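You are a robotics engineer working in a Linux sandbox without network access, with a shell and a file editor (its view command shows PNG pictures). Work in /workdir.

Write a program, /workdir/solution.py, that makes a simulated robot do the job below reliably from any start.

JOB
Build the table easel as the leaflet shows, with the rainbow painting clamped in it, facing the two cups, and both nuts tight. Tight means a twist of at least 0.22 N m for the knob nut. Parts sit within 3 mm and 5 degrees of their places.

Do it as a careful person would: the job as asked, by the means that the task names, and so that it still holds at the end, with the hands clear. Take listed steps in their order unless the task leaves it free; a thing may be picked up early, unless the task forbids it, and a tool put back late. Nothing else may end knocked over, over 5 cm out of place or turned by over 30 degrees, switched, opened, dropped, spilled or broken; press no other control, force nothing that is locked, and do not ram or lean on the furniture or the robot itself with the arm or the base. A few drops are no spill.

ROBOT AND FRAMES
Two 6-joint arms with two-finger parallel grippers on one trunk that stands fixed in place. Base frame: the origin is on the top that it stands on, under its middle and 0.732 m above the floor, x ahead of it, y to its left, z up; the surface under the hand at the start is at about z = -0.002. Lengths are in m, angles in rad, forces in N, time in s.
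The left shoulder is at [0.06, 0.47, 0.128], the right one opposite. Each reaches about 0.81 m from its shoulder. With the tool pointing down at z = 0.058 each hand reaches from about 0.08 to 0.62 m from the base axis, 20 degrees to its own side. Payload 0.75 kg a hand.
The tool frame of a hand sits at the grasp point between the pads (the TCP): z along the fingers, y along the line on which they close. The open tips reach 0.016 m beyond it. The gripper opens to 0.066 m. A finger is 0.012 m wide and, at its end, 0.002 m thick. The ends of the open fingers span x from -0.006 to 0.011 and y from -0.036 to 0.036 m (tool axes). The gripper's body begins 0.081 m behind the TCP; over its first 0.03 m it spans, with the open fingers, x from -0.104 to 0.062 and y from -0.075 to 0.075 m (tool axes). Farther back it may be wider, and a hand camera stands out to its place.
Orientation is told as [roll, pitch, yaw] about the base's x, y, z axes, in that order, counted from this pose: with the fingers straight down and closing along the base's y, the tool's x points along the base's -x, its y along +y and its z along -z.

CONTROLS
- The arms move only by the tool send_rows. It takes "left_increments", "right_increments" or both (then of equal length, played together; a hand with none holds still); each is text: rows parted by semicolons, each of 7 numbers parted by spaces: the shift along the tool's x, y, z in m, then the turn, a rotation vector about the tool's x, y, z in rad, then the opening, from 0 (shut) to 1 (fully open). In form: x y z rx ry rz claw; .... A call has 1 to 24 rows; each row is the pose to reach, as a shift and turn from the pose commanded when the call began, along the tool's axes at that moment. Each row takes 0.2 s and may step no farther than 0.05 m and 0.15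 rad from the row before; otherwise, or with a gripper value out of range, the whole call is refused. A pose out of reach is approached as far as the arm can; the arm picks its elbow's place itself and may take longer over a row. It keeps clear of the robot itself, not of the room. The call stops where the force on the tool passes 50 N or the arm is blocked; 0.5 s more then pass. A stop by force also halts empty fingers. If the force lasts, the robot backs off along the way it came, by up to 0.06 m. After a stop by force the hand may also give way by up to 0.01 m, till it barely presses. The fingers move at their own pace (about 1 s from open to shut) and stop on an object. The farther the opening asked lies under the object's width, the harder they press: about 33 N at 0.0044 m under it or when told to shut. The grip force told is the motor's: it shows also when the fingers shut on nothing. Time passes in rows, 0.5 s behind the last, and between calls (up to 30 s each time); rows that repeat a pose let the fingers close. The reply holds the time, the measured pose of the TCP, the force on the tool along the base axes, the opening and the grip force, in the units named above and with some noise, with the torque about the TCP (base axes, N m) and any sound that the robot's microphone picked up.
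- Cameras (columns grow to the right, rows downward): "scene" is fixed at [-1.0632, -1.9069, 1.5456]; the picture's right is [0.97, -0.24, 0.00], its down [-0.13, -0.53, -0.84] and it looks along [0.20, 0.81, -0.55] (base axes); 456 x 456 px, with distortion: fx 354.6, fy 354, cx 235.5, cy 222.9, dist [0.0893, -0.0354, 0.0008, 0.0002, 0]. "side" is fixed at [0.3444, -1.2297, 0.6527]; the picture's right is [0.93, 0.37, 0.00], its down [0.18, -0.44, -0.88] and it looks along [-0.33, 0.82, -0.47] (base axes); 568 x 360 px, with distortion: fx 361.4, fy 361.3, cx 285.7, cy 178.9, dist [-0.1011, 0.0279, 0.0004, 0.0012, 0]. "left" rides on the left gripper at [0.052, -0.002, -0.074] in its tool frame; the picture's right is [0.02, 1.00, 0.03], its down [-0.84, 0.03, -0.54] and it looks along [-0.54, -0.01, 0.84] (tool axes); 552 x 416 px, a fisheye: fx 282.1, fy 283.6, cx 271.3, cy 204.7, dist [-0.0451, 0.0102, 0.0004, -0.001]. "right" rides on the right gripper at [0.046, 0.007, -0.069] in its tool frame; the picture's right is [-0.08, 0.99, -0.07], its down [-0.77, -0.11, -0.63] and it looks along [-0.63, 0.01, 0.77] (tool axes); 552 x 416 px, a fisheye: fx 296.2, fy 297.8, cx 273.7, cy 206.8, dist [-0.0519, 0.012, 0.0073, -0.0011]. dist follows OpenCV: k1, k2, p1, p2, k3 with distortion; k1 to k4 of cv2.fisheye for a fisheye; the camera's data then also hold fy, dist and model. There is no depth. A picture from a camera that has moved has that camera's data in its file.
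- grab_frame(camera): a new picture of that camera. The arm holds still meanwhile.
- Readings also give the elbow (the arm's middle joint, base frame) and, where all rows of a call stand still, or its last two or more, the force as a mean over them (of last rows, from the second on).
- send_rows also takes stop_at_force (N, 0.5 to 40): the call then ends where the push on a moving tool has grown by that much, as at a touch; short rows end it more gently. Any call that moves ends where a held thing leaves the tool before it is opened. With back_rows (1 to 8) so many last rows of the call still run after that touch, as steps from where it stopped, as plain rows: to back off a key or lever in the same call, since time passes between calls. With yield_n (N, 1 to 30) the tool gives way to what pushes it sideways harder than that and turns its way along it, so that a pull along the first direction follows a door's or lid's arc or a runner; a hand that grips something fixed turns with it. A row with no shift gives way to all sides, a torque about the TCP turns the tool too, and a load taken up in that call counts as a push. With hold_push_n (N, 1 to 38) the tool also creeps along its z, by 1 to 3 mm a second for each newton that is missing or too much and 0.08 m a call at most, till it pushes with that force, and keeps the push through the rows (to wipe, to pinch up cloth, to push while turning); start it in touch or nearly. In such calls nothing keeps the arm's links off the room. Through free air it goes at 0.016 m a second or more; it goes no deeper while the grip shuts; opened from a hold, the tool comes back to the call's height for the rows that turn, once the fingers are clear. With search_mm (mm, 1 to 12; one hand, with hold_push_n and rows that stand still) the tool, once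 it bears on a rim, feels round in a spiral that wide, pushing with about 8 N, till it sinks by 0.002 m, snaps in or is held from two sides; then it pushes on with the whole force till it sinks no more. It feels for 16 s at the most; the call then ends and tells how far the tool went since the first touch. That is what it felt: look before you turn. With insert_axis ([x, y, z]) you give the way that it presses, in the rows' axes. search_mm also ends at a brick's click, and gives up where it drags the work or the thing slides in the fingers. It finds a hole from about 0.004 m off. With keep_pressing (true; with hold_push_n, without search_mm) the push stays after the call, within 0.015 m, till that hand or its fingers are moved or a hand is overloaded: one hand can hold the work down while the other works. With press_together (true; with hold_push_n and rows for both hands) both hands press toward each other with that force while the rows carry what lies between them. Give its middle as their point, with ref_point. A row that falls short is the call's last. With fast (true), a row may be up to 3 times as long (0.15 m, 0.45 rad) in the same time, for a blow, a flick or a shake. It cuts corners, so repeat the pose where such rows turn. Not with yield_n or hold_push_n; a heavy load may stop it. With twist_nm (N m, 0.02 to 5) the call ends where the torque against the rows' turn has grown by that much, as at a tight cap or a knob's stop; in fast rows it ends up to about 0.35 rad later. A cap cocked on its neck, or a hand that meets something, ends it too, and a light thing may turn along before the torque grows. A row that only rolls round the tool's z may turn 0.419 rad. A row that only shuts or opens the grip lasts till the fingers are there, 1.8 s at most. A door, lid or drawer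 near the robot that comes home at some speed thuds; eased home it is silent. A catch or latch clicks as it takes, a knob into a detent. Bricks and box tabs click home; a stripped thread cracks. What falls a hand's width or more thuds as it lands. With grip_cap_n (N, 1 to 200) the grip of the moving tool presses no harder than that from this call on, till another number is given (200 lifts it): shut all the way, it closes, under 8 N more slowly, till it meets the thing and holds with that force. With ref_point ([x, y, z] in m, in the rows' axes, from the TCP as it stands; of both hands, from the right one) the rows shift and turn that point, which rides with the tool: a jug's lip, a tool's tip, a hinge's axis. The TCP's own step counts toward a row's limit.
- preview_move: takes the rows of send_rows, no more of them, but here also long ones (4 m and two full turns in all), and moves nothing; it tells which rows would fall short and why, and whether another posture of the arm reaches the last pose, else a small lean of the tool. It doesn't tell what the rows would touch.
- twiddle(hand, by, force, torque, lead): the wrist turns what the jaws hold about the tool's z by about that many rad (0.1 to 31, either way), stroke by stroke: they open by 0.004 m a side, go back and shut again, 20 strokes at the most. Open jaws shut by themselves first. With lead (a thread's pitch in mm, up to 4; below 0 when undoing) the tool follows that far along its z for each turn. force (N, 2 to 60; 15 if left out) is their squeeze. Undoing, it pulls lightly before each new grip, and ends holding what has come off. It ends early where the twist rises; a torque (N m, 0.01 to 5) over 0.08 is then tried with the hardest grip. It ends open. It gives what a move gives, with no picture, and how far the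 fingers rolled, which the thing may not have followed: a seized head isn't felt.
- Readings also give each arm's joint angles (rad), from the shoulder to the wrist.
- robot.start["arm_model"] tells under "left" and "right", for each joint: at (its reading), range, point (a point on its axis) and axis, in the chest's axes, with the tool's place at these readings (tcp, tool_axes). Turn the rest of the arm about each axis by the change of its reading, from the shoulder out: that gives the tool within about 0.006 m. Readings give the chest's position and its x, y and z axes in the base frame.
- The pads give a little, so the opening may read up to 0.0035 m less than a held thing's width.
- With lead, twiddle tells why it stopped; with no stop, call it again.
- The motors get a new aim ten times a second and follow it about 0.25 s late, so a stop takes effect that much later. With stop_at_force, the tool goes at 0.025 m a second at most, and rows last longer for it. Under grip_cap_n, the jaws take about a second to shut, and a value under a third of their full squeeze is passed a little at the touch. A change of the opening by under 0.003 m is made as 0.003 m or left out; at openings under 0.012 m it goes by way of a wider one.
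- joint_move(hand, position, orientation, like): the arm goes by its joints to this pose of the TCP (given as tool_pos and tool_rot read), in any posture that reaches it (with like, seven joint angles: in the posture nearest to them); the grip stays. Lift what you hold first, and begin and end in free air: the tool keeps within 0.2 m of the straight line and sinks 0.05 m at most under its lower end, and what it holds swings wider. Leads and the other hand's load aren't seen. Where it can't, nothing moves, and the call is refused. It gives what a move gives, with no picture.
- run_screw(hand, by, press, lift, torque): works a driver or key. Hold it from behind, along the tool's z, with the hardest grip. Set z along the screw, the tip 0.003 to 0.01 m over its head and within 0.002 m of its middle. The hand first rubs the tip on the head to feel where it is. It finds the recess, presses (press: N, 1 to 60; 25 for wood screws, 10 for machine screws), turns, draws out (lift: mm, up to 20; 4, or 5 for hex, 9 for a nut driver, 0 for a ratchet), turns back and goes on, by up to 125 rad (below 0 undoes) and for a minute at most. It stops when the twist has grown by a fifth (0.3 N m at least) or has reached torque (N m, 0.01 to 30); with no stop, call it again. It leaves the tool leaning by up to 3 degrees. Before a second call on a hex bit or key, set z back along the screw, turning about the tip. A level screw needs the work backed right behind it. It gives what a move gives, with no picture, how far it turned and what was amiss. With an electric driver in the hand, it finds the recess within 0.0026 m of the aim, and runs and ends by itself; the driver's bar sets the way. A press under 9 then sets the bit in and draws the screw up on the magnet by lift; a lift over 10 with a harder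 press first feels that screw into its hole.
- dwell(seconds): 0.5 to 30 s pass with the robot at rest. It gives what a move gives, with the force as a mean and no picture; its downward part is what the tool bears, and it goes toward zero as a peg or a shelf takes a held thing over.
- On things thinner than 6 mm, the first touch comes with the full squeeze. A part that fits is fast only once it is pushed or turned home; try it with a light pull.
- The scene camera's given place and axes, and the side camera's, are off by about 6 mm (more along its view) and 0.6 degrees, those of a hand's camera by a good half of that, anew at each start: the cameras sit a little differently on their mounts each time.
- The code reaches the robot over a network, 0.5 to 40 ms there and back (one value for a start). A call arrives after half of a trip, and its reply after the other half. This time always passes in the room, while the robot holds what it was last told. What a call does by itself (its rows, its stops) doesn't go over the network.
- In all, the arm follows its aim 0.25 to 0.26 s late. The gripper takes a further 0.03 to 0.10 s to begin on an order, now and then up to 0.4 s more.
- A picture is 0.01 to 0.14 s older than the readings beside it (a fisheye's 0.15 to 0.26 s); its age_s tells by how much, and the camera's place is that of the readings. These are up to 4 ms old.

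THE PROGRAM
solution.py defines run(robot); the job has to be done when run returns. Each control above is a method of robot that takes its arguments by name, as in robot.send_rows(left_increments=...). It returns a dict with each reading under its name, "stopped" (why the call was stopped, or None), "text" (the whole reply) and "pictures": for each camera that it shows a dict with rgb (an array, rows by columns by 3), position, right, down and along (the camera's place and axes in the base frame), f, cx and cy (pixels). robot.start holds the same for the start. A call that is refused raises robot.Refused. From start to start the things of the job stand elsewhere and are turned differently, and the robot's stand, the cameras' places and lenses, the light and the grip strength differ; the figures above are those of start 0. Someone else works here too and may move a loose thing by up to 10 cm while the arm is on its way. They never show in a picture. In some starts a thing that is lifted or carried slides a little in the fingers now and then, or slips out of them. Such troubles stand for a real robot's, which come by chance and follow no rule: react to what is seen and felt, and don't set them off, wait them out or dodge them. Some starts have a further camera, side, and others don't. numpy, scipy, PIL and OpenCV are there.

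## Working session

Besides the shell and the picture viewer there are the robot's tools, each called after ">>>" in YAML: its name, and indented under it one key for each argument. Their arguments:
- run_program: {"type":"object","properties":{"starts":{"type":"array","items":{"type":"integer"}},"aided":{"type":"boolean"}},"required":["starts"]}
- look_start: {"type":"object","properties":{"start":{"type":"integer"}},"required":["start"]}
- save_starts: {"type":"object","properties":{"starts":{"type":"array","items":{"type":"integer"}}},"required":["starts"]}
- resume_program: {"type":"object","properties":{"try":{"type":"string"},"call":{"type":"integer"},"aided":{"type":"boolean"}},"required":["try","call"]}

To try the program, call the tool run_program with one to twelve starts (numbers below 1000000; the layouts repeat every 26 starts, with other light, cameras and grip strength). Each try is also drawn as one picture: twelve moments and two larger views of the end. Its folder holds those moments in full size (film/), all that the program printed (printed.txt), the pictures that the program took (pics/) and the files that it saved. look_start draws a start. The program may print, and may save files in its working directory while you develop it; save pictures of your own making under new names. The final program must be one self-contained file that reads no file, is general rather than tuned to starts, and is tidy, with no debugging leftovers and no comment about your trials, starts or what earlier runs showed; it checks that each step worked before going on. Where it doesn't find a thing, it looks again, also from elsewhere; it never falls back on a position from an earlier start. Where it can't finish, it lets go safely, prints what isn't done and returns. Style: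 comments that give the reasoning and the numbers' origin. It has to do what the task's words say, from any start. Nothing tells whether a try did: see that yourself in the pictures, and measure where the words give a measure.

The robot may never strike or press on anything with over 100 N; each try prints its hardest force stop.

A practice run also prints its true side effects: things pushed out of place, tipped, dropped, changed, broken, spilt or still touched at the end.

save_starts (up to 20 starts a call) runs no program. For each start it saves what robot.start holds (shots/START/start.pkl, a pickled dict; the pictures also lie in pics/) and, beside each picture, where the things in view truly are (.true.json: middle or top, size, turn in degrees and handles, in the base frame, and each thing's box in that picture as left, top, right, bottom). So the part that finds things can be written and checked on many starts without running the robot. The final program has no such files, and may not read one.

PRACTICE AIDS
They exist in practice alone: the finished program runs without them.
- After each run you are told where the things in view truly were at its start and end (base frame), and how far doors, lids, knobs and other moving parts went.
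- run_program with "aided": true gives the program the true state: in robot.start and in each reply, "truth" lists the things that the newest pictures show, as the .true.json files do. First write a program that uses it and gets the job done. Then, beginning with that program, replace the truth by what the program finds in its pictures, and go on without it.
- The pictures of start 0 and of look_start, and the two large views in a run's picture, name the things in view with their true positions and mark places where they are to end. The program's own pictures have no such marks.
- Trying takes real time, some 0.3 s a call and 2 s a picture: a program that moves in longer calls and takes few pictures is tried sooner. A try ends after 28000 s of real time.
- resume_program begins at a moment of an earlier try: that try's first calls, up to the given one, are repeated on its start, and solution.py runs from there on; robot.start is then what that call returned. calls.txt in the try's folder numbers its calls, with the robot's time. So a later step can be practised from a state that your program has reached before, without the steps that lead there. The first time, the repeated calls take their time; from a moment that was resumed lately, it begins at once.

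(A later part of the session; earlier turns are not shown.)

```bash
cd /workdir && cat src/h_arm.py src/i_space.py; cat tools/hooks.py exp/j1.py tools/build.py
```

```text
# ----------------------------------------------------------------------------
# Driving an arm
# ----------------------------------------------------------------------------

class Trouble(Exception):
    """A step didn't go as meant."""


OPEN = 66 * MM
# How far each joint comes to rest short of its command, in rad: by friction, and by weight
# (a steady part, and a part per m of lever). Fitted to readings against commands.
FRICTION = np.array([5.5, 9, 8.3, 3, 2.5, 7]) / 1000
DROOP = np.array([[0, -10.5, 16, 0, -2, 0], [0, 63, -13, 117, 102, 0]]) / 1000


class Arm(ArmModel):
    """All poses and postures given to an Arm are true ones; it works out what to tell the motors."""

    def __init__(self, robot, belief, side):
        super().__init__(belief, robot.start, side)
        self.robot, self.other, self.load, self.opening = robot, None, None, OPEN
        self.lead = np.zeros(6)
        self.release = None       # while the fingers are at a part: the opening that frees them
        self.lose_aim()

    def order(self, q):
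        return q - self.error(q) - DROOP[0] - DROOP[1] * self.levers(q) + self.lead + self.trim

    @property
    def sent(self):
        """Where the tool would be if nothing held it back."""
        return self.root @ self.kin.forward(self.wish)

    def lose_aim(self):
        """Rows count from the last commanded pose, which isn't told: after a stop it is about the measured one."""
        self.wish, self.trim = self.posture, np.zeros(6)
        self.aim, self.aim_known = self.kin.forward(self.q), False

    def regain_aim(self):
        if not self.aim_known:
            self.lose_aim()
            self.aim = self.kin.forward(self.order(self.wish))
            self.call("joint_move", hand=self.side, position=self.aim[:3, 3].tolist(), orientation=to_rpy(self.aim),
                      like=self.kin.to_reading(self.order(self.wish)))
            self.aim_known = True

    def call(self, control, **arguments):
        try:
            reply = getattr(self.robot, control)(**arguments)
        except self.robot.Refused as refusal:
            raise Trouble(f"{control} was refused: {refusal}") from None
        for arm in (self, self.other):
            arm.q, arm.width = arm.kin.from_reading(reply[arm.side + "_joint angles"]), reply[arm.side + "_width"]
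        stopped = reply["stopped"] or "out of reach" * ("out of reach" in reply["text"])
        if stopped:
            self.lose_aim()
        if self.load and self.width < 2 * MM:
            part, self.load = self.load, None
            part.fall()
            raise Trouble(f"the {part.name} slipped out of the {self.side} hand")
        if stopped and not ("twist_nm" in arguments and ("torque grew" in stopped or "left the tool" in stopped)):
            raise Trouble(f"the {self.side} arm was stopped: {stopped}")
        return reply

    def play(self, postures, **options):
        """One row for each posture, or more where a step would be too long for a row."""
        aims = [self.aim]
        for q in postures:
            self.lead, self.wish = np.clip(self.lead + 3 * (q - self.wish), -FRICTION, FRICTION), q
            last, aim = aims[-1], self.kin.forward(self.order(q))
            n = 1 + int(max(norm(gap(last, aim)[:3]) / 0.049, norm(gap(last, aim)[3:]) / 0.148))
            aims += [between(last, aim, (i + 1) / n) for i in range(n)]
        for some in np.array_split(aims[1:], math.ceil(len(aims[1:]) / 21)):
            rows, self.aim = self.rows(some, self.opening), some[-1]
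            self.call("send_rows", **rows, **options)

    def rows(self, aims, opening):
        rows, turned = [], np.zeros(3)
        for T in inv(self.aim) @ aims:
            # Past a half turn, the rotation vector has to go on growing instead of flipping.
            turned = min(rotvec(T), rotvec(T) - 2 * math.pi * unit(rotvec(T)), key=lambda vector: norm(vector - turned))
            rows.append(" ".join(f"{value:.6f}" for value in (*T[:3, 3], *turned, opening / OPEN)))
        return {self.side + "_increments": "; ".join(rows)}

    def allowed(self, q, opening):
        """Will the robot let the hand come here, with 4 mm to spare toward its own foot?"""
        T = self.kin.forward(q - self.error(q))
        if not -0.06 < self.kin.elbow_room(T) < 0:
            return self.kin.elbow_room(T) >= 0
        way = list(self.kin.forward(np.linspace(self.q, q, 9)[1:-1]))
        way += [T, moved(T, 4 * MM * unit(self.kin.shoulder * [1, 1, 0] - T[:3, 3]))]
        return f" {len(way)} (row" not in self.robot.preview_move(**self.rows(way, opening))["text"]      # it lists the short rows

    def follow(self, postures, pace=1.0):
        """Through these postures, easing in and out; a pace of 1 is 0.2 m or 0.65 rad a second."""
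        ends = [self.wish, *postures]
        path = np.vstack([np.linspace(a, b, 2 + int(norm(b - a) / 0.01)) for a, b in zip(ends, ends[1:])])
        T = self.kin.forward(path)
        turns = Rotation.from_matrix(T[1:, :3, :3] @ T[:-1, :3, :3].transpose(0, 2, 1)).magnitude()
        rows = np.r_[0, np.cumsum(np.maximum(np.linalg.norm(np.diff(T[:, :3, 3], axis=0), axis=1) / 0.04, turns / 0.13))]
        count = np.arange(int(rows[-1] / pace) + 3)
        share = np.cumsum(np.minimum(np.minimum(count, count[::-1]) + 1, 3))
        picked = np.array([np.interp(share / share[-1] * rows[-1], rows, joint) for joint in path.T]).T
        # The last row is repeated so that the arm is at rest for a picture, which is 0.26 s old.
        self.play([*picked, picked[-1]])

    def line(self, start, end):
        steps = np.linspace(0, 1, 2 + int(norm(gap(start, end)[:3]) / 0.01 + norm(gap(start, end)[3:]) / 0.1))
        return self.postures(np.array([between(start, end, t) for t in steps]))

    def straight(self, T, pace=0.3):
        postures, margin = self.line(self.sent, T)
        if margin.min() < -0.03 or abs(np.diff(postures, axis=0)).max() > 1:
            raise Trouble(f"the {self.side} arm can't reach that far")
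        self.follow(postures, pace)

    def grip(self, opening, **options):
        self.opening = min(opening, OPEN)
        self.play([self.wish] * 2, **options)

    def shut(self, force=200):
        self.grip(0, grip_cap_n=force)

    def roll(self, angle, **options):
        """Turn the last joint alone; such rows may be 0.419 rad long."""
        aims = [self.aim @ turn(a * Z) for a in np.linspace(0, angle, 2 + int(abs(angle) / 0.4))[1:]]
        rows, self.aim, self.wish = self.rows(aims, self.opening), aims[-1], self.wish + angle * np.eye(6)[5]
        return self.call("send_rows", **rows, **options)

    def miss(self, T, points, way):
        """How far points of the tool are from where T would put them: across a direction, and along it."""
        off = apply(T, points) - apply(self.T, points)
        return np.linalg.norm(off - np.outer(off @ way, way), axis=1).max(), abs(off @ way).max()

    def settle(self, T, way, points, within):
        """Come to rest at T, arriving along a direction, with these points of the tool that near their line.

        Small corrections vanish in the joints' friction. So the same short approach is repeated, in which
        every joint moves, and its end is corrected by what the last one missed.
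        """
        for attempt in range(10):
            q = self.postures(T)[0]
            for distance in np.array([15, 20, 26, 34]) * MM:
                back = self.postures(moved(T, -distance * way))[0] - q
                back = np.copysign(np.maximum(abs(back), 0.012 + 2 * FRICTION), back)
                if min((apply(T, points) - apply(self.root @ self.kin.forward(q + back), points)) @ way) > 10 * MM:
                    break
            self.play([(self.wish + q + back) / 2] + [q + back * share for share in (1, 1, 0.55, 0.25, 0.08, 0, 0)])
            across, along = self.miss(T, points, way)
            if across < within * (1 + 0.1 * attempt) and along < 2 * MM:
                break
            self.trim = self.trim + (q - self.posture) * max(0.5, 0.9 ** (1 + 2 * attempt))
            if gap(T, self.root @ self.kin.forward(q + self.trim))[:3] @ way > 10 * MM:
                self.trim = np.zeros(6)
                self.play([q + back] * 2)
                raise Trouble(f"something is in the {self.side} hand's way")
        LOG("settle", attempt + 1, round(across * 1e3, 1), round(along * 1e3, 1))

    def glide(self, start, way, distance, step, push=5 * MM):
        """Go on along the line from start, correcting sideways after each step. Tells how far along it got.

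        The arm is a spring of about 1.5 N a mm. It is blocked where its command leads by push and the last
        5 mm of that have hardly moved it: friction alone makes it trail, but not stand.
        """
        sent, trace = gap(start, self.sent)[:3] @ way, []
        while True:
            gone = gap(start, self.T)[:3] @ way
            trace.append((sent, gone))
            stands = len(trace) > 1 and gone - np.interp(sent - 5 * MM, *zip(*trace)) < 1.5 * MM
            if gone > distance - 0.6 * MM or sent - gone > (push if stands else push + 5 * MM):
                return gone
            self.trim = self.trim + 0.5 * (self.postures(moved(start, way * gone))[0] - self.posture)
            more = np.clip(distance - gone, 1.5 * MM, step if sent - gone < 3 * MM else 2 * MM)
            rows = sent + more * np.linspace(0, 1, 2 + int(more / (3 * MM)))[1:]
            self.play(self.postures(np.array([moved(start, way * row) for row in rows]))[0])
            sent += more
            LOG("  glide", round(sent * 1e3, 1), (gap(start, self.T) * 1e3).round(1), DEV['reply'][self.side + '_contact_force'], level=2)

    def picture(self):
        data = self.robot.grab_frame(camera=self.side)["pictures"][self.side]
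        centres, radii = self.other.balls(self.other.posture, self.other.width)
        return Picture(data, self, (centres[0], radii)).locate()

    def above(self, inward, reach=0.25, height=0.29, tilt=0, roll=0):
        """A posture with the hand high and pointing down, turned so many degrees toward the other arm."""
        R = rot(-np.sign(self.kin.shoulder[1]) * inward * DEG * Z)
        T = pose(R @ rot(-tilt * DEG * Y) @ TOOL_DOWN @ rot(roll * DEG * Z), self.kin.shoulder * [1, 1, 0] + R @ [reach, 0, height])
        return self.kin.solve(T)[0]


# ----------------------------------------------------------------------------
# Keeping clear of things
# ----------------------------------------------------------------------------

# The robot's own fixed parts and the wall behind the table, measured in the pictures (mm).
ARM_PLATE = Shape([box((-115, 105), 105, (0, 3)), rod(0, [(0, 103), (9, 103)], sides=12)], step=1)
ARM_COLUMN = Shape([rod(0, [(0, 80), (165, 70)], sides=12)], step=1)
MAST = Shape([rod(0, [(0, 58), (135, 45)], sides=12), rod((-10, 0, 0), [(135, 35), (900, 35)], sides=12),
              box((-600, -20), 60, (0, 900))], step=1)      # the robot lets no hand pass behind it
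WALL = Shape([box((790, 900), 1000, (0, 900))], step=1)
BOARD_TOP = 20 * MM       # the boards and stands that the parts come on are no higher


class Space:
    """What one arm has to keep clear of, as things stand now."""

    FAR = 0.04       # greater distances aren't worked out

    def __init__(self, arm, ground, but=(), other_arm=True):
        self.arm, self.ground = arm, ground
        self.bodies = arm.belief.bodies(but=[arm.load, *but])
        self.other = arm.other.balls(arm.other.posture, arm.other.width) if other_arm else None
        self.load = np.zeros((0, 3))
        if arm.load and arm.load not in but:
            self.load = apply(arm.load.value, arm.load.shape.sparse * arm.belief.size)

    def clearance(self, postures, width=None, reaching_in=False):
        """The least gap for each posture. Fingers that reach in for a part may come down beside or over its board."""
        centres, radii = self.arm.balls(postures, self.arm.width if width is None else width)
        T = self.arm.root @ self.arm.kin.forward(np.atleast_2d(postures))
        centres = np.concatenate([self.load @ T[:, :3, :3].transpose(0, 2, 1) + T[:, None, :3, 3], centres], 1)
        radii = np.r_[np.zeros(len(self.load)), radii]
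        small = len(self.load) + 2 * len(FINGER_BALLS)
        radii[small:] += 3 * MM       # the hand's body and the links are known less well than the fingers
        gaps = np.hypot(np.maximum(centres[..., 2] - BOARD_TOP, 0), self.ground.chart.read(self.ground.clutter, centres))
        if reaching_in:
            gaps[:, :small] = 1
        gaps = np.minimum(gaps, centres[..., 2])
        for body in self.bodies:
            local = body.local(centres)
            near = np.maximum(body.shape.low - local, local - body.shape.high).max(2) < radii + self.FAR
            if body.shape is ARM_COLUMN:
                near[:, -8:] = False       # the upper arm is joined to it
            if near.any():
                gaps[near] = np.minimum(gaps[near], body.shape.distance(local[near]) * body.size)
        if self.other:
            apart = cdist(centres.reshape(-1, 3), self.other[0][0]) - self.other[1] - 10 * MM
            gaps = np.minimum(gaps, apart.min(1).reshape(gaps.shape))
        gaps = np.minimum((gaps - radii).min(1), self.FAR)
        return gaps if reaching_in else np.minimum(gaps, 20 * MM + self.arm.kin.elbow_room(T) / 4)

    def path(self, start, end, margin, random):
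        """Postures that lead from start to end, or None: two trees of clear moves are grown till they meet."""
        at_ends = self.clearance([start, end]) - 1 * MM

        def toward(a, b):
            """The farthest posture to which the straight way from a to b is clear."""
            postures = np.linspace(a, b, 2 + int(travel(a, b) / 0.008))
            # Near ends that are tight, the margin may build up gradually.
            need = np.minimum(at_ends[0] + 0.1 * travel(start, postures), at_ends[1] + 0.1 * travel(end, postures))
            for k in range(0, len(postures), 30):
                blocked = self.clearance(postures[k:k + 30]) < np.minimum(need[k:k + 30], margin)
                if blocked.any():
                    return postures[int(0.8 * (k + blocked.argmax()))]
            return b

        if toward(start, end) is end:
            return [end]
        # The trees grow toward postures above the straight way, and toward any near its ends.
        n, kin = 400, self.arm.kin
        raised = kin.forward(start + np.clip(random.uniform(-0.5, 1.5, (n, 1)), 0, 1) * (end - start))
        inward = unit((kin.shoulder - raised[:, :3, 3]) * [1, 1, 0])
        raised[:, :3, 3] += random.uniform(0, 0.3, (n, 1)) * Z + random.uniform(0, 0.2, (n, 1)) * inward
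        near = kin.forward(random.choice([start, end], n) + random.normal(size=(n, 6)) * random.uniform(0.03, 0.5, (n, 1)))
        goals, reach = kin.solve(np.stack([raised, near], 1).reshape(-1, 4, 4), self.arm.offset.value)
        trees = [[[start]], [[end]]]      # each branch is the whole way from its root
        for i, goal in enumerate(goals[reach > 0.05]):
            ways = [None, None]
            for side in (i % 2, 1 - i % 2):
                branch = trees[side][travel(np.array([way[-1] for way in trees[side]]), goal).argmin()]
                goal = toward(branch[-1], goal)
                ways[side] = branch + [goal]
                if travel(branch[-1], goal) < 0.015:
                    break
                trees[side].append(ways[side])
            if all(ways) and ways[0][-1] is ways[1][-1]:
                corners, direct = ways[0] + ways[1][-2::-1], [0]
                while direct[-1] < len(corners) - 1:
                    ahead = range(len(corners) - 1, direct[-1] + 1, -1)
                    direct.append(next((k for k in ahead if toward(corners[direct[-1]], corners[k]) is corners[k]), direct[-1] + 1))
                return [corners[k] for k in direct[1:]]
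        return None

    def viewpoints(self, points, distance, random, elevation=(25, 85), unlike=(), side=np.zeros(3)):
        """Postures from which the hand's camera sees these points, best first.

        unlike lists eyes to differ from, and side is a direction to look from.
        """
        arm, target, n = self.arm, points.mean(0), 4000
        up, round_ = random.uniform(*elevation, n) * DEG, random.uniform(-math.pi, math.pi, n)
        back = np.c_[np.cos(up) * np.cos(round_), np.cos(up) * np.sin(round_), np.sin(up)]
        far = distance * random.uniform(1, 1.6, n)
        right = unit(np.cross(back, random.normal(size=(n, 3))))
        camera = np.tile(np.eye(4), (n, 1, 1))
        camera[:, :3] = np.stack([right, np.cross(right, back), -back, target + far[:, None] * back], 2)
        # The fingers fill the picture's middle; the open view lies 17 degrees off it.
        postures, margin = arm.postures(camera @ turn(-17 * DEG * X) @ inv(arm.mount))
        cost = far / distance + 0.5 * travel(arm.posture, postures) - 3 * back @ side
        for eye in unlike:
            cost += (back @ unit(eye - target)) ** 4
        k = np.flatnonzero(margin > 0.08)
        k = k[np.argsort(cost[k])[:500]]
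        k = k[self.clearance(postures[k], OPEN) > 20 * MM][:40] if len(k) else k
        for i in k:
            eye = camera[i, :3, 3]
            rays, depth = unit(points - eye), np.linalg.norm(points - eye, axis=1)
            seen = cast(self.bodies, eye, rays)[0] > depth - 4 * MM
            if self.other:
                to = self.other[0][0] - eye
                along = np.clip(rays @ to.T, 0, depth[:, None])
                seen &= (np.linalg.norm(to - along[..., None] * rays[:, None], axis=2) > self.other[1] + 2 * MM).all(1)
            cost[i] -= 4 * seen.mean()
        return postures[k[np.argsort(cost[k])]]


def travel(a, b):
    """Roughly how far the hand's parts go between two postures: each joint's turn times its lever in m."""
    return np.linalg.norm((b - a) * [0.5, 0.5, 0.4, 0.2, 0.25, 0.13], axis=-1)
# ---- development hooks (not part of the final program)
import resource,pickle,os,sys,time,traceback,io
np.set_printoptions(precision=2,suppress=True,linewidth=200)
DEV=dict(calls=0,pic=0,t0=time.time(),log=None,truth={},pending=None,clock=0)
def LOG(*a,level=1):
    if DEV['log'] is None: DEV['log']=open('log.txt','w')
    print('%d|%4d'%(level,DEV['calls']),*a,file=DEV['log'],flush=True)
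    if level==0: print(*a)
class Proxy:
    def __init__(s,r): s.r=r;s.start=r.start;s.Refused=r.Refused
    def __getattr__(s,n):
        def f(**k):
            DEV['calls']+=1;o=getattr(s.r,n)(**k);DEV['reply']=o if 'left_width' in o else DEV.get('reply');DEV['clock']=o.get('clock',DEV['clock'])
            if n=='grab_frame': DEV['truth']=o.get('truth') or []
            elif n!='preview_move':
                x=[l for l in o['text'].split('\n') if 'joints allow' not in l and not l.startswith(('left_','right_','chest','clock','truth','stops so far')) and l.strip()]
                if x: LOG('SAID',n,x,o['stopped'])
            return o
        return f
def _globals():
    G={id(v):k for k,v in globals().items() if isinstance(v,Shape)};G.update({id(v):'KINDS[%r]'%k for k,v in KINDS.items()});return G
def snapshot(obj,path):
    G=_globals()
    class P(pickle.Pickler):
        def persistent_id(s,o):
            if isinstance(o,Proxy): return 'DEV["robot"]'
            if isinstance(o,type) and globals().get(o.__name__) is o: return o.__name__
            return G.get(id(o))
    P(open(path,'wb')).dump(obj)
def unsnap(path):
    class U(pickle.Unpickler):
        def persistent_load(s,k): return eval(k)
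    return U(open(path,'rb')).load()
def flush_pic():
    """Save the last picture with the state after it was used."""
    if DEV['pending']:
        n,p,tr=DEV['pending'];DEV['pending']=None;job=DEV['job'];rgb,g=p.rgb,job.ground
        p=copy.copy(p);p.rgb,job.ground=rgb.astype(np.uint8),None
        for k in('sight','tones','ink','edges'): vars(p).pop(k,None)
        snapshot((p,job,tr),'st/p%03d.pkl'%n);job.ground=g
_pic,_call=Arm.picture,Arm.call
def picture(s):
    flush_pic();p=_pic(s);DEV['pic']+=1;LOG('PIC',DEV['pic'],s.side);DEV['pending']=(DEV['pic'],p,DEV['truth']);return p
def call(s,*a,**k): flush_pic();return _call(s,*a,**k)
Arm.picture,Arm.call=picture,call
def mark(name):
    job=DEV['job'];flush_pic();job.ground.chart.pictures=[]
    snapshot((job,DEV['calls'],DEV['pic']),'st/c%04d.pkl'%DEV['calls']);LOG('MARK',name,'real',round(time.time()-DEV['t0']),'cpu',round(time.process_time()),'clock',DEV['clock'],'rss',resource.getrusage(0).ru_maxrss//1024)
def begin(robot):
    os.makedirs('st',exist_ok=True);DEV['robot']=Proxy(robot);DEV['reply']=robot.start
    if RESUME and robot.start.get('clock',1)>0: DEV['job'],DEV['calls'],DEV['pic']=min(map(unsnap,RESUME),key=lambda s:sum(norm(a.q-a.kin.from_reading(robot.start[a.side+'_joint angles'])) for a in s[0].arms))
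    else: DEV['job']=Job(DEV['robot'])
    return DEV['job']
RESUME=None
MARK=mark
NAMES={'base':'easel base','peg':'ledge peg','painting':'rainbow painting','nut':'knob nut','cup':'steel cup'}
def TRUE(seat):
    """True offset (easel axes, mm) of the seat's part from its place, and its tilt, where the truth shows it."""
    for t in DEV['truth']:
        if t['name']=='easel base': DEV['base']=t
    b=DEV.get('base');c=[t for t in DEV['truth'] if t['name']==NAMES.get(seat.kind.name,seat.kind.name)]
    if not b or not c: return ''
    s=b['size'][0]/.2;R=rot(b['yaw']*DEG*Z);o=[((np.array(t['centre'])-b['centre'])@R+BASE.middle*s-apply(seat.local,seat.kind.shape.middle)*s)*1e3 for t in c]
    k=np.argmin([norm(v) for v in o]);return 'TRUE %s tilt %s'%(o[k].round(1),c[k].get('tilt'))

# Tries run side by side in little memory: one at a time does the survey's large computation.
import fcntl,ctypes
_choose,_view=choose,Bench.view
def choose(thing,c,pictures,**k):
    if len(pictures)>10 and not DEV.get('lock'): DEV['lock']=open('/workdir/tmp/lock%d'%(os.getpid()%2),'w');fcntl.flock(DEV['lock'],fcntl.LOCK_EX)
    return _choose(thing,c,pictures,**k)
def view(s,*a,**k):
    if DEV.get('lock'):
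        flush_pic()
        for p in s.ground.chart.pictures: vars(p).clear()
        Picture.likeness.cache_clear();Picture.edge_distance.cache_clear();DEV.pop('lock').close()
    ctypes.CDLL('libc.so.6').malloc_trim(0);return _view(s,*a,**k)
Bench.view=view

def TR(name): return [(t['centre'],t['yaw'],t.get('tilt')) for t in DEV['reply'].get('truth') or [] if name in t['name']]
def run(robot):
    job=begin(robot)
    try:
        job.work();mark('end');print([n for n,_ in job.plan][:1],DEV['calls'])
    except Exception: LOG(traceback.format_exc()[-500:],level=0)
    flush_pic()
#!/usr/bin/env python3
"""build.py final | dev [extra.py ...]"""
import sys,glob,re,py_compile
s=''.join(open(f).read() for f in sorted(glob.glob('/workdir/src/*.py')))
if sys.argv[1]=='final':
    s=''.join(l for l in s.splitlines(True) if not re.match(r'\s*(LOG|MARK)\(',l))
    assert 'LOG(' not in s
else:
    s+=''.join('\n\n'+open(f).read() for f in sys.argv[2:])
open('/workdir/solution.py','w').write(s);py_compile.compile('/workdir/solution.py',doraise=True);print(len(s.splitlines()),'lines')
```

```bash
cd /workdir && ls runs | tail -8; cat tools/lq; for s in 36 8 10 20; do echo == $s; grep -n -E "tip|stand up" runs/044_start$s/log.txt | cut -c1-230; done
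```

```text
043_start21
043_start22
044_start10
044_start12
044_start17
044_start20
044_start36
044_start8
#!/bin/bash
# lq RUN from to [level] : compact log without pictures/settles
/workdir/tools/lg "$@" | grep -vE "PIC|settle|insert miss|MARK" | sed -E 's/([0-9]\.[0-9]{2})[0-9]+/\1/g; s/  +/ /g' | cut -c1-160
== 36
642:1| 345 stand up left [[-0.03  0.97 -0.24  0.45]
663:1| 360   tip 58.1 0.3 [3.6, -2.7, 9.6] [-2.24  0.43 -7.48  6.4   9.46 -0.62] [([0.421, 0.207, 0.009], -87.0, 85)]
664:1| 361   tip 54.699999999999996 0.1 [6.4, -4.2, -1.1] [  2.69  -0.16   3.22 -13.41 -12.79  -1.76] [([0.407, 0.207, 0.009], -87.0, 85)]
665:1| 362   tip 49.0 0.2 [4.1, -5.0, -2.7] [ 0.73  0.11  2.18 -4.23 -4.73 -0.5 ] [([0.407, 0.207, 0.009], -87.0, 85)]
666:1| 363   tip 45.199999999999996 0.0 [0.8, -1.4, 1.9] [-0.54  0.4  -0.01  0.62  1.92 -4.12] [([0.407, 0.207, 0.009], -87.0, 85)]
746:1| 375 stand up left [[-0.03  0.97 -0.24  0.43]
764:1| 385   tip 64.60000000000001 10.6 [-2.8, 2.2, 10.2] [-0.36  0.81 -8.31 10.79  2.22  1.9 ] [([0.409, 0.207, 0.009], -88.0, 85)]
765:1| 386   tip 64.3 9.8 [5.3, -2.9, 6.9] [ -6.14  -0.5   -9.33  13.42  18.12 -11.23] [([0.4, 0.208, 0.028], -87.0, 110)]
766:1| 387   tip 61.199999999999996 6.6 [5.2, -4.0, 4.0] [-5.3   0.71 -8.57 11.78 13.86 -5.95] [([0.385, 0.207, 0.043], -87.0, 134)]
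767:1| 388   tip 57.5 3.8 [-0.3, -0.5, 8.9] [-2.73  1.85 -7.73  6.78 18.65 -4.79] [([0.369, 0.206, 0.052], -87.0, 158)]
== 8
890:1| 689 stand up left [[-0.97 -0.16  0.2   0.52]
903:1| 701   tip 63.3 10.1 [0.3, 0.6, 9.5] [-2.49  0.54 -7.03 -3.03 18.79 -0.03] [([0.509, 0.267, 0.009], -80.0, 85)]
904:1| 702   tip 58.1 0.0 [7.8, -3.7, -1.7] [-1.61 -2.53  3.51 -4.97 -4.18 -5.1 ] [([0.509, 0.284, 0.005], -81.0, 90)]
905:1| 703   tip 53.6 0.0 [5.7, -0.4, -1.0] [-0.51 -2.06  2.62  0.69 -5.18 -2.23] [([0.509, 0.284, 0.005], -81.0, 90)]
906:1| 704   tip 50.0 0.1 [1.0, -1.5, 1.7] [-1.21 -1.97 -0.23 -1.15 -2.84 -4.85] [([0.509, 0.284, 0.005], -81.0, 90)]
969:1| 723 stand up left [[-0.99 -0.16 -0.02  0.52]
982:1| 735   tip 63.0 12.7 [2.8, -2.2, 13.0] [-1.64  0.13 -7.81 -5.63 10.32  0.7 ] [([0.51, 0.283, 0.005], -81.0, 90)]
983:1| 736   tip 62.6 12.0 [6.3, -2.9, 7.5] [-2.9   1.22 -7.53  4.62 18.11  6.15] [([0.509, 0.298, 0.026], -81.0, 90)]
984:1| 737   tip 60.5 8.1 [7.6, -1.5, 3.8] [-3.28  0.03 -6.43 10.29 17.73 -6.34] [([0.507, 0.315, 0.044], -81.0, 90)]
985:1| 738   tip 57.0 2.5 [0.7, 0.2, 6.2] [ -3.42  -1.76  -5.67   6.6   12.07 -10.96] [([0.505, 0.334, 0.055], -80.0, 90)]
== 10
683:1| 261 stand up left [[-0.04  0.97 -0.25  0.44]
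709:1| 274   tip 62.6 13.0 [-1.5, 3.2, 14.9] [-0.57 -0.39 -7.64  9.95  4.69  1.29] [([0.414, 0.212, 0.009], -87.0, 85)]
710:1| 275   tip 62.300000000000004 13.1 [4.8, -2.4, 7.4] [-2.38  2.78 -6.89 10.15 12.68  7.34] [([0.403, 0.209, 0.027], -87.0, 110)]
711:1| 276   tip 60.8 6.8 [4.1, -4.3, 4.1] [-0.66  4.72 -5.65 14.05 12.97 20.14] [([0.387, 0.207, 0.043], -87.0, 134)]
712:1| 277   tip 57.6 3.1 [-1.0, -0.7, 7.7] [ 0.98  5.25 -3.17 -1.44  7.82 15.93] [([0.371, 0.207, 0.052], -87.0, 158)]
== 20
422:1| 206 stand up left [[-0.42  0.91 -0.01  0.49]
436:1| 219   tip 62.9 12.4 [-3.3, 1.5, 12.0] [ -1.2    0.77 -10.16  11.     1.61  -5.52] [([0.462, 0.258, 0.005], -67.0, 90)]
437:1| 220   tip 62.5 11.6 [5.1, 0.0, 6.4] [ -6.49  -0.74 -11.14  14.06  14.59 -20.02] [([0.453, 0.253, 0.023], -66.0, 112)]
438:1| 221   tip 59.6 6.5 [4.3, -1.9, 4.4] [ -4.09   1.32 -10.39  12.43  21.37 -16.16] [([0.437, 0.245, 0.038], -66.0, 135)]
439:1| 222   tip 56.2 2.5 [0.5, -1.4, 6.9] [-1.96  4.8  -9.01 17.94 24.23 -1.32] [([0.423, 0.237, 0.047], -67.0, 158)]
```

```bash
cd /workdir && grep -E "route|TROUBLE|MARK|take" runs/044_start8/log.txt | cut -c1-260 | head -60
```

```text
1|   0 MARK find the parts real 0 cpu 1 clock 0 rss 94
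1|  62 MARK bring the base within reach real 205 cpu 55 clock 128.1 rss 470
1|  62 route [ 0.4   0.09 -1.73] [ 0.38  0.07 -1.91  0.24  0.13 -1.75  0.23  0.05 -1.77] [5.76] [ 0.    0.    0.    0.    0.    0.    0.    0.   14.83  0.    0.    0.    0.    0.  ]
1|  85 take left nut [0.   0.   4.31] [-0.13  0.22 -0.97] [-0.48  0.84  0.26]
1| 110 route [ 0.4   0.09 -1.73] [ 0.38  0.09 -1.6   0.21  0.1  -1.88  0.24  0.05 -1.87] [4.83] [0. 0. 0. 0. 0. 0. 0. 0. 0. 0. 0. 0. 0. 0.]
1| 110 take left base [-89.25  54.    13.  ] [ 0. -0. -1.] [ 0. -1.  0.]
1| 131 route [ 0.24  0.05 -1.89] [ 0.25  0.08 -1.99  0.25  0.08 -1.87  0.23  0.05 -1.78] [3.73] [0. 0. 0. 0. 0. 0. 0. 0. 0. 0. 0. 0. 0. 0.]
1| 131 take right base [89.25 54.   13.  ] [ 0. -0. -1.] [ 0.  1. -0.]
1| 152 route [ 0.24  0.05 -1.79] [ 0.24  0.08 -1.82  0.24  0.11 -1.77  0.24  0.05 -1.82] [3.61] [0.07 0.   0.   0.   0.   0.   0.   0.   0.   0.   0.   0.   0.   0.  ]
1| 152 take left base [-89.25  54.    14.31] [ 0.   -0.26 -0.97] [ 0.   -0.97  0.26]
1| 169 route [ 0.24  0.05 -1.83] [ 0.23  0.08 -1.59  0.22  0.12 -1.53  0.24  0.05 -1.79] [3.81] [0. 0. 0. 0. 0. 0. 0. 0. 0. 0. 0. 0. 0. 0.]
1| 169 take left base [-89.25  54.    14.31] [ 0.   -0.26 -0.97] [ 0.   -0.97  0.26]
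1| 185 route [ 0.24  0.05 -1.79] [ 0.22  0.06 -1.9   0.21  0.07 -1.89  0.24  0.04 -1.85] [3.53] [0. 0. 0. 0. 0. 0. 0. 0. 0. 0. 0. 0. 0. 0.]
1| 185 take right base [89.25 54.   13.  ] [ 0. -0. -1.] [ 0. -1.  0.]
1| 203 route [ 0.23  0.05 -1.82] [ 0.22  0.08 -1.76  0.22  0.06 -1.77  0.23  0.05 -1.78] [3.57] [0. 0. 0. 0. 0. 0. 0. 0. 0. 0. 0. 0. 0. 0.]
1| 203 take right base [89.25 54.   13.  ] [ 0. -0. -1.] [ 0. -1.  0.]
1| 220 route [ 0.23  0.05 -1.76] [ 0.21  0.09 -1.75  0.22  0.08 -1.79  0.23  0.04 -1.83] [3.97] [0. 0. 0. 0. 0. 0. 0. 0. 0. 0. 0. 0. 0. 0.]
1| 220 take right base [89.25 54.   13.  ] [ 0. -0. -1.] [ 0. -1.  0.]
1| 239 route [ 0.23  0.05 -1.84] [ 0.21  0.07 -1.75  0.22  0.07 -1.75  0.23  0.04 -1.85] [3.91] [0. 0. 0. 0. 0. 0. 0. 0. 0. 0. 0. 0. 0. 0.]
1| 239 take right base [89.25 54.   13.  ] [ 0. -0. -1.] [ 0. -1.  0.]
1| 257 route [ 0.23  0.04 -1.85] [ 0.19  0.08 -1.69  0.19  0.08 -1.61  0.23  0.04 -1.84] [4.15] [0. 0. 0. 0. 0. 0. 0. 0. 0. 0. 0. 0. 0. 0.]
1| 257 take right base [89.25 54.   13.  ] [ 0. -0. -1.] [ 0. -1.  0.]
1| 276 route [ 0.23  0.04 -1.85] [ 0.22  0.08 -1.93  0.2   0.08 -1.84  0.23  0.05 -1.78] [3.75] [0. 0. 0. 0. 0. 0. 0. 0. 0. 0. 0. 0. 0. 0.]
1| 276 take right base [89.25 54.   13.  ] [ 0. -0. -1.] [ 0. -1.  0.]
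1| 295 route [ 0.23  0.05 -1.78] [ 0.23  0.08 -2.11  0.24  0.05 -2.08  0.24  0.04 -1.84] [3.75] [0. 0. 0. 0. 0. 0. 0. 0. 0. 0. 0. 0. 0. 0.]
1| 295 take right base [89.25 54.   13.  ] [ 0. -0. -1.] [ 0.  1. -0.]
1| 316 TROUBLE the base can't be brought within reach
1| 316 MARK bring the base within reach real 702 cpu 155 clock 654.0 rss 470
1| 316 route [ 0.24  0.04 -1.85] [ 0.23  0.04 -1.88  0.22  0.01 -1.93  0.23  0.01 -1.74] [4.02] [ 0.    0.    0.    0.    0.   19.54  0.    0.    0.    9.93  0.    0.    0.    0.  ]
1| 520 take right foot rail [0.  0.  1.5] [-0.  0. -1.] [-1.  0.  0.]
1| 542 route [ 0.24  0.04 -1.85] [ 0.2   0.06 -1.88  0.22  0.05 -1.83  0.24  0.04 -1.78] [3.03] [0. 0. 0. 0. 0. 0. 0. 0. 0. 0. 0. 0. 0. 0.]
1| 542 take left base [-89.25  54.    13.  ] [ 0. -0. -1.] [ 0.  1. -0.]
1| 559 MARK fit the uprights real 799 cpu 173 clock 737.3 rss 470
1| 559 MARK upright real 799 cpu 173 clock 737.3 rss 470
1| 561 take left upright [  0.   0. 115.] [-0.97  0.   -0.26] [ 0.26 -0.   -0.97]
1| 608 MARK upright real 879 cpu 176 clock 820.5 rss 470
1| 613 take left upright [  0.   0. 115.] [-0.97  0.   -0.26] [ 0.26 -0.   -0.97]
1| 681 MARK painting real 980 cpu 182 clock 941.9 rss 470
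1| 749 take left painting [ 0.  0. 40.] [-0.5   0.   -0.87] [-0.87  0.    0.5 ]
1| 776 take left painting [ 0.  0. 40.] [ 0.  0. -1.] [1. 0. 0.]
1| 799 MARK end real 1133 cpu 205 clock 1136.7 rss 470
```

```bash
cd /workdir && head -20 tools/lay.py; tools/py tools/lay.py 8 10 20 23 24 25 2>&1 | tail -3; cat tools/basepath.py | head -40; cat tools/off.py
```

```text
"""lay.py starts : top views from the truth"""
exec(open('/workdir/tools/dev.py').read())
ims=[];S=[int(a) for a in sys.argv[1:]]
for s in S:
    im=np.full((430,700,3),255,np.uint8);P=lambda p:(int(350-p[1]*500),int(390-p[0]*500))
    for y in(.47,-.47): cv2.rectangle(im,P((-.05,y-.11)),P((.17,y+.11)),(90,90,90),1);cv2.circle(im,P((.06,y)),300,(200,200,255),1)
    cv2.circle(im,P((0,0)),29,(90,90,90),1)
    for t in truth(s):
        c,z=np.array(t['centre']),list(t['size']);n=t['name'];R=rot(t['yaw']*DEG*Z)
        if n=='rainbow painting': print(s,t)
        if n in('upright','ledge peg'): continue
        if n=='rainbow painting' and t.get('tilt',0)>40: z[1]=z[2]
        pts=[P(c+R@[a*z[0]/2,b*z[1]/2,0]) for a,b in((1,1),(1,-1),(-1,-1),(-1,1))]
        cv2.polylines(im,[np.array(pts)],True,(255,0,0) if 'paint' in n else (0,130,0) if n in SHAPES else (0,0,0),1,cv2.LINE_AA)
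        if z[0]>.08: cv2.putText(im,n[:7],(P(c)[0]-20,P(c)[1]),0,.33,(0,0,200),1,cv2.LINE_AA)
    ims.append(im)
sheet(ims,2,labels=S,flip=False)
23 {'name': 'rainbow painting', 'centre': [0.503, 0.274, 0.055], 'size': [0.126, 0.016, 0.101], 'yaw': -114.0, 'tilt': 0, 'foot_top_z': [0.005, 0.106], 'box': [349, 194, 452, 297]}
24 {'name': 'rainbow painting', 'centre': [0.573, 0.137, 0.05], 'size': [0.12, 0.015, 0.097], 'yaw': -79.0, 'tilt': 0, 'foot_top_z': [0.002, 0.098], 'box': [261, 282, 355, 345]}
25 {'name': 'rainbow painting', 'centre': [0.488, 0.282, 0.054], 'size': [0.129, 0.016, 0.104], 'yaw': 57.0, 'tilt': 0, 'foot_top_z': [0.002, 0.106], 'box': [334, 166, 441, 284]}
"""basepath.py RUN : true and believed base pose whenever it changed"""
from off import *
r=sys.argv[1];last=None
calls={int(l.split()[-2]):int(l[2:6]) for l in open(rundir(r)+'/log.txt') if ' PIC ' in l}
for n in sorted(calls):
    try: p,job,tr=unsnap(f'{rundir(r)}/st/p{n:03d}.pkl')
    except FileNotFoundError: continue
    for t in tr:
        if t['name']=='easel base':
            v=np.r_[np.array(t['centre'][:2])*1e3,t['yaw']]
            if last is None or abs(v-last).max()>2.5:
                print(calls[n],'p%d'%n,v.round(),np.r_[job.base.body.middle[:2]*1e3,heading(job.base.T[:3,0])/DEG].round(),end=' | ');last=v
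print()
"""Offline access to dev runs: from off import *; job=ck('016_start9',151); show('016_start9',[43,44])"""
import sys,glob,os;sys.path.insert(0,'/workdir/tools')
exec(open('/workdir/tools/dev.py').read())
class Fake:
    Refused=Exception
    def preview_move(s,**k): return {'text':''}
DEV={'robot':Fake()}
def rundir(r): return sorted(glob.glob(f'/workdir/runs/{r}*'))[-1]
def unsnap(path):
    class U(pickle.Unpickler):
        def persistent_load(s,k): return eval(k)
    return U(open(path,'rb')).load()
def ck(r,n=None): return unsnap(f'{rundir(r)}/st/c{n:04d}.pkl' if n else sorted(glob.glob(rundir(r)+'/st/c*'))[-1])[0]
def pic(r,n):
    p,job,tr=unsnap(f'{rundir(r)}/st/p{n:03d}.pkl');p.rgb=p.rgb.astype(np.float32)
    if glob.glob(rundir(r)+'/st/c*'): job.ground=ck(r).ground
    return p,job,tr
def show(r,ns,cols=2,f=1.5,raw=False,crop=None):
    ims=[]
    for n in ns:
        p,job,tr=pic(r,n)
        im=cv2.resize(p.rgb.astype(np.uint8),None,fx=f,fy=f,interpolation=cv2.INTER_CUBIC) if raw else overlay(p,job.belief,f,mask=False)
        if crop: im=im[::-1,::-1][int(crop[1]*f):int(crop[3]*f),int(crop[0]*f):int(crop[2]*f)][::-1,::-1]
        ims.append(im)
    sheet(ims,min(cols,len(ims)),labels=list(ns))
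if __name__=='__main__':
    a=sys.argv;show(a[1],eval('list(%s)'%a[2]) if 'range' in a[2] else [int(x) for x in a[2].split(',')],**eval('dict(%s)'%(a[3] if len(a)>3 else '')))
```

View /workdir/tmp/a.png

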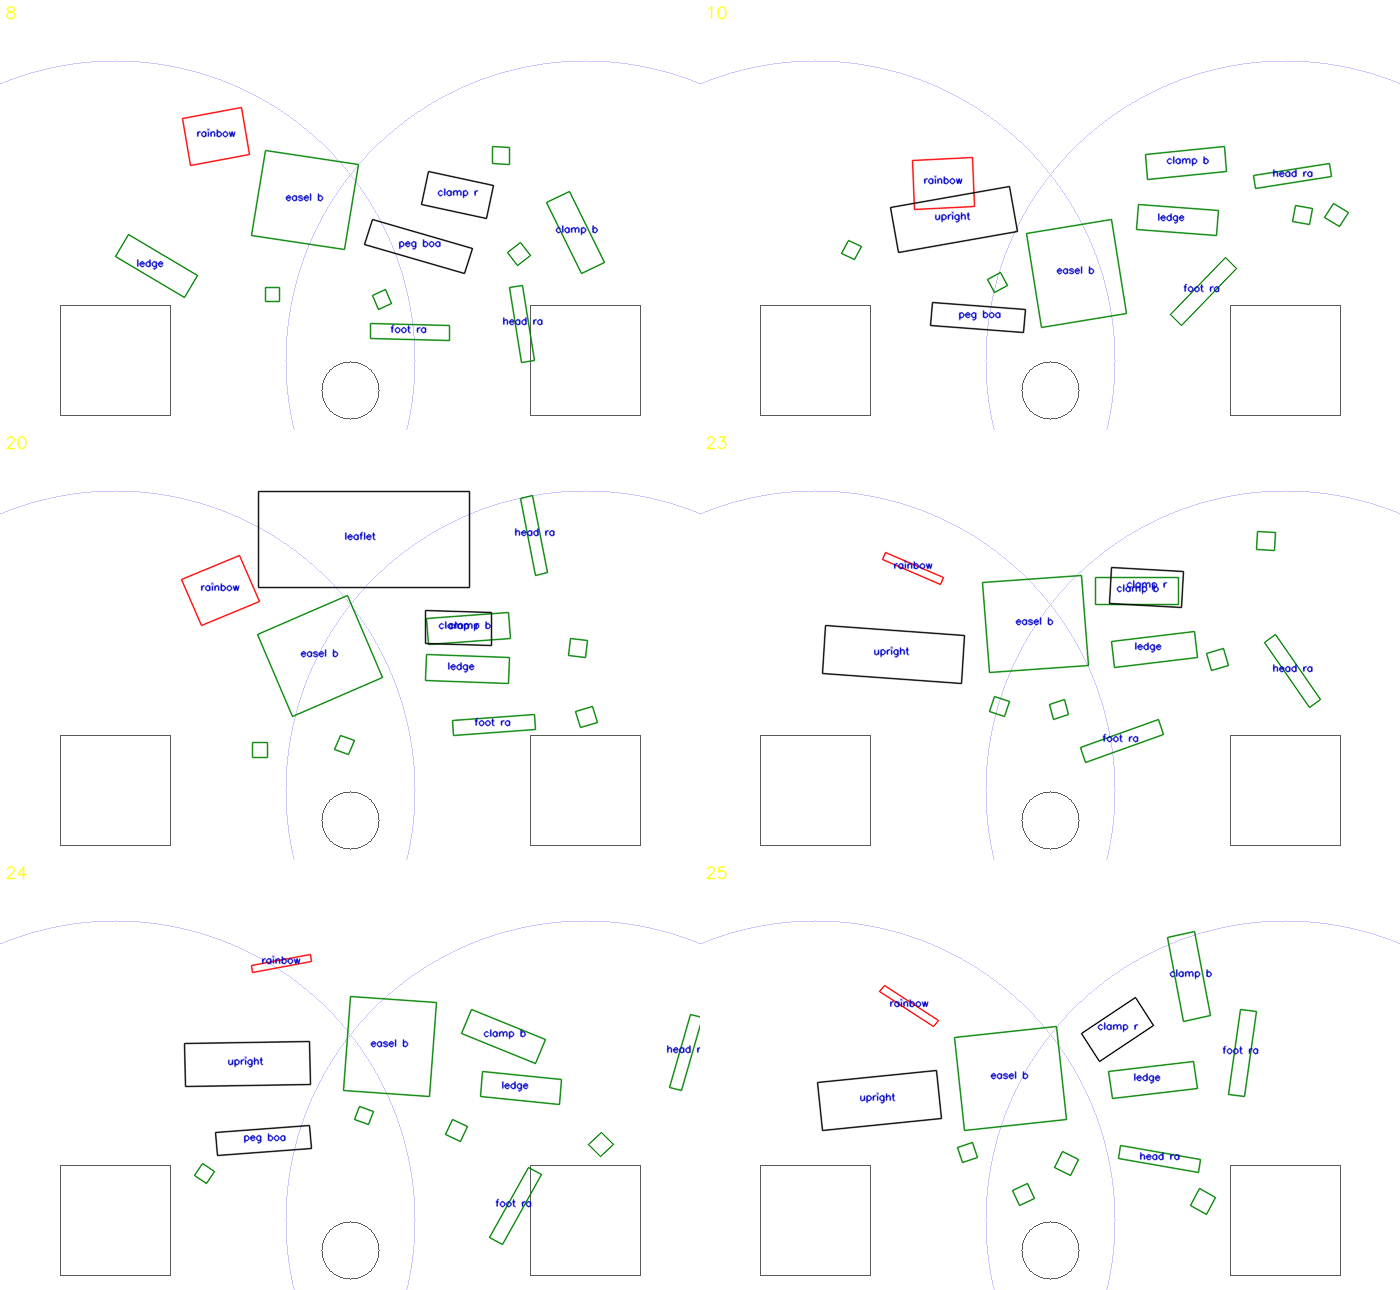

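```bash
cd /workdir && cat tools/why_grasp.py; tools/lq 044_start10 60 262 | head -60; echo; tools/lq 044_start36 60 345 | head -40; grep -n "def seek" -A14 src/a_geom.py
```

```text
"""why_grasp.py RUN CALL PART : reach and nearest obstacles for each grasp of a loose part"""
from off import *
def explain(job,part,T=None):
    h=job.handling(part)
    for a,arm in enumerate(job.arms):
        for g in range(len(h.grasps)):
            if not np.isfinite(h.holding[a,g]): continue
            G=(part.T if T is None else T)@h.grasps[g];q,m=arm.postures(G)
            if m<-.05: continue
            c,r=arm.balls(q,h.openings[g]);c=c[0];r=r.copy();r[28:]+=.003
            out=[('table',(c[:,2]-r).min(),(c[:,2]-r).argmin())]
            for b in h.spaces[a].bodies:
                d=b.distance(c)-r
                if b.shape is ARM_COLUMN: d=d[:-8]
                out.append(([k for k,v in globals().items() if v is b.shape][0],d.min(),d.argmin()))
            o=min(out,key=lambda o:o[1])
            if o[1]>-.03: print(a,g,(part.kind.pads[g][:3,3]*1e3).round(),'z',G[:3,2],'xz %.1f m %.2f room %.0f'%(G[2,0],m,arm.kin.elbow_room(G)*1e3),o[0],round(o[1]*1e3),o[2])
if __name__=='__main__':
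    job=ck(sys.argv[1],int(sys.argv[2]));job.setbacks=0
    for part in job.parts:
        if part.name.startswith(sys.argv[3]) and not part.seat and part.known: print(part.T[:3].round(3));explain(job,part)
    print([(b.T[:3,3],heading(b.T[:3,0]),b.size) for b in job.belief.fixed if b.shape is LEAFLET])
 60 route [ 0.23 -0.08 -2.99] [ 0.24 -0.08 -4.28 0.25 -0.06 -4.62 0.23 -0.03 -4.87] [2.29] [0. 0. 0. 0. 0. 0. 0. 0. 0. 0. 0. 0. 0.]
 60 take right base [-89.25 54. 13. ] [ 0. -0. -1.] [ 0. 1. -0.]
 70 gone [-0.18 -1.15 -0.85 2.58 2.68 -0.64] width 20.5
 81 fetch upright direct inf by table inf here inf finish 0.10
 81 drag left upright [-61.21 18.21 0. ] [-0. 0.17 -0.98]
 99 fetch upright direct 0.34 by table 4.36 here 0.17 finish 0.10
 99 take left upright [ 0. 0. 115.] [-1. 0. 0.] [-0. 0. -1.]
 110 gone [-0.38 0.43 -1.02 -3.36 -0.78 -1.52] width 0.0
 110 TROUBLE the fingers didn't close on the upright
 116 fetch upright direct 0.68 by table inf here 0.38 finish 0.10
 116 take left upright [ 0. 0. 115.] [-0.87 0. -0.5 ] [ 0.5 -0. -0.87]
 129 gone [ 0.23 0.21 -1.15 -2.64 -3.13 3.64] width 12.2
 155 entered 9.6 of 9.5
 160 short [ 0.74 2.11 10.62]
 166 look_at upright 0.85 [0.31 0.26 0.89] TRUE [ 0. 0.1 -0.3] tilt 0
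 171 fetch upright direct 0.47 by table 4.70 here 0.27 finish 0.12
 171 take left upright [ 0. 0. 115.] [-1. 0. 0.] [-0. 0. -1.]
 175 TROUBLE the upright is no longer where it was
 178 fetch upright direct 0.57 by table 4.69 here 0.32 finish 0.12
 178 take left upright [ 0. 0. 115.] [-1. 0. 0.] [-0. 0. -1.]
 190 gone [-1.29 -0.79 -0.17 -1.36 2.28 -3.7 ] width 0.0
 190 TROUBLE the fingers didn't close on the upright
 195 fetch upright direct 0.62 by table 5.14 here 0.45 finish 0.12
 195 take left upright [ 0. 0. 115.] [-0.97 0. -0.26] [ 0.26 -0. -0.97]
 199 TROUBLE the upright is no longer where it was
 202 lost upright 0.42
 210 identified upright True [272.1 184.6 6.49] [-0. 1. 0.] [([0.27, 0.19, 0.00], 9.0, 90), ([0.23, -0.09, 0.12], -99.0, 0), ([0.34, 0.19, 0.00], -80.0, 0)]
 210 fetch upright direct 1.42 by table 7.67 here 0.91 finish 0.12
 210 take left upright [ 0. 4.19 115. ] [ 0. -0.71 -0.71] [ 0. -0.71 0.71]
 219 gone [ 0.58 0.15 -0.94 -0.18 -2.36 4.07] width 17.6
 247 entered 9.7 of 9.5
 252 short [1.34 0.81 7.3 ]
 259 look_at upright 0.86 [0.24 0.13 0.51] TRUE [-0.2 -0.5 -0.3] tilt 0
 261 fetch painting direct inf by table inf here inf finish 0.28
 261 stand up left [[-0.04 0.97 -0.25 0.44]

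 60 route [ 0.23 -0.08 -2.99] [ 0.25 -0.08 -2.27 0.26 -0.06 -1.57 0.25 -0.04 -1.31] [3.04] [0. 0. 0. 0. 0. 0. 0. 0. 0. 0. 0. 0. 0.]
 60 take right base [89.25 54. 13. ] [ 0. -0. -1.] [ 0. 1. -0.]
 70 gone [ 0.48 -0.42 -1.73 -2.28 2.41 -1.94] width 20.4
 82 fetch upright direct 0.72 by table 4.93 here 0.20 finish 0.11
 82 take left upright [ 0. 0. 115.] [-0.97 0. -0.26] [ 0.26 -0. -0.97]
 92 gone [ 1.4 0.67 -0.3 -5.01 -7.29 3.95] width 12.2
 119 missing nut 0.13 True [0. 0.]
 125 entered 9.5 of 9.5
 130 short [ 2.01 0.95 10.01]
 136 look_at upright 0.87 [0.24 0.04 0.22] TRUE [ 0.1 -0.6 -0.3] tilt 0
 140 fetch upright direct 0.51 by table inf here 0.17 finish 0.14
 140 take left upright [ 0. 0. 115.] [-0.97 0. -0.26] [-0.26 0. 0.97]
 150 gone [ 0.51 -1.28 5.89 -2.8 -3.71 -0.75] width 24.1
 150 TROUBLE the fingers didn't close on the upright
 265 fetch upright direct 0.51 by table inf here 0.19 finish 0.14
 265 take left upright [ 0. 0. 115.] [-0.97 0. -0.26] [-0.26 0. 0.97]
 275 gone [-0.06 -0.61 -2.03 -1.55 2.34 0.78] width 12.2
 305 entered 9.2 of 9.5
 309 short [-0.43 1. 4.05]
 317 look_at upright 0.96 [0.26 0.09 0.14] TRUE [ 1.3 0.7 -0.3] tilt 0
 343 identified painting True [423.5 198.96 11.22] [-0.01 1. -0.09] [([0.42, 0.20, 0.00], -87.0, 85)]
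 345 fetch painting direct inf by table inf here inf finish 0.17
 345 stand up left [[-0.03 0.97 -0.24 0.45]
114:def seek(cost, guesses, scatter, random):
115-    """Random search for the least cost: keep the best guesses, scatter ever more closely about them."""
116-    for share in np.geomspace(1, 0.1, 8):
117-        best = guesses[np.argsort(cost(guesses))[:60]]
118-        guesses = np.vstack([best, np.repeat(best, 25, 0) + share * random.normal(0, scatter, (25 * len(best), len(scatter)))])
119-    return guesses[cost(guesses).argmin()]
120-
121-
122-TOOL_DOWN = np.diag([-1.0, 1.0, -1.0])   # the pose that roll, pitch and yaw count from
123-
124-
125-def from_rpy(rpy):
126-    return Rotation.from_euler("xyz", rpy).as_matrix() @ TOOL_DOWN
127-
128-
```

```bash
cd /workdir && ls runs/044_start10/st | grep c; grep PIC runs/044_start10/log.txt | awk '{print $2,$4}' | sed -n 24,50p | tr '\n' ';'; tools/py tools/why_grasp.py 044_start10 79 upright 2>&1 | tail -40
```

```text
c0000.pkl
c0060.pkl
c0078.pkl
c0112.pkl
c0166.pkl
c0175.pkl
c0192.pkl
c0199.pkl
c0259.pkl
c0341.pkl
56 24;58 25;60 26;64 27;65 28;78 29;81 30;84 31;87 32;99 33;102 34;104 35;115 36;119 37;123 38;131 39;134 40;138 41;145 42;166 43;171 44;175 45;178 46;182 47;184 48;195 49;199 50;Traceback (most recent call last):
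  File "/workdir/tools/why_grasp.py", line 19, in <module>
    job=ck(sys.argv[1],int(sys.argv[2]));job.setbacks=0
  File "/workdir/tools/off.py", line 13, in ck
    def ck(r,n=None): return unsnap(f'{rundir(r)}/st/c{n:04d}.pkl' if n else sorted(glob.glob(rundir(r)+'/st/c*'))[-1])[0]
                             ~~~~~~^^^^^^^^^^^^^^^^^^^^^^^^^^^^^^^^^^^^^^^^^^^^^^^^^^^^^^^^^^^^^^^^^^^^^^^^^^^^^^^^^^^^
  File "/workdir/tools/off.py", line 12, in unsnap
    return U(open(path,'rb')).load()
             ~~~~^^^^^^^^^^^
FileNotFoundError: [Errno 2] No such file or directory: '/workdir/runs/044_start10/st/c0079.pkl'
```

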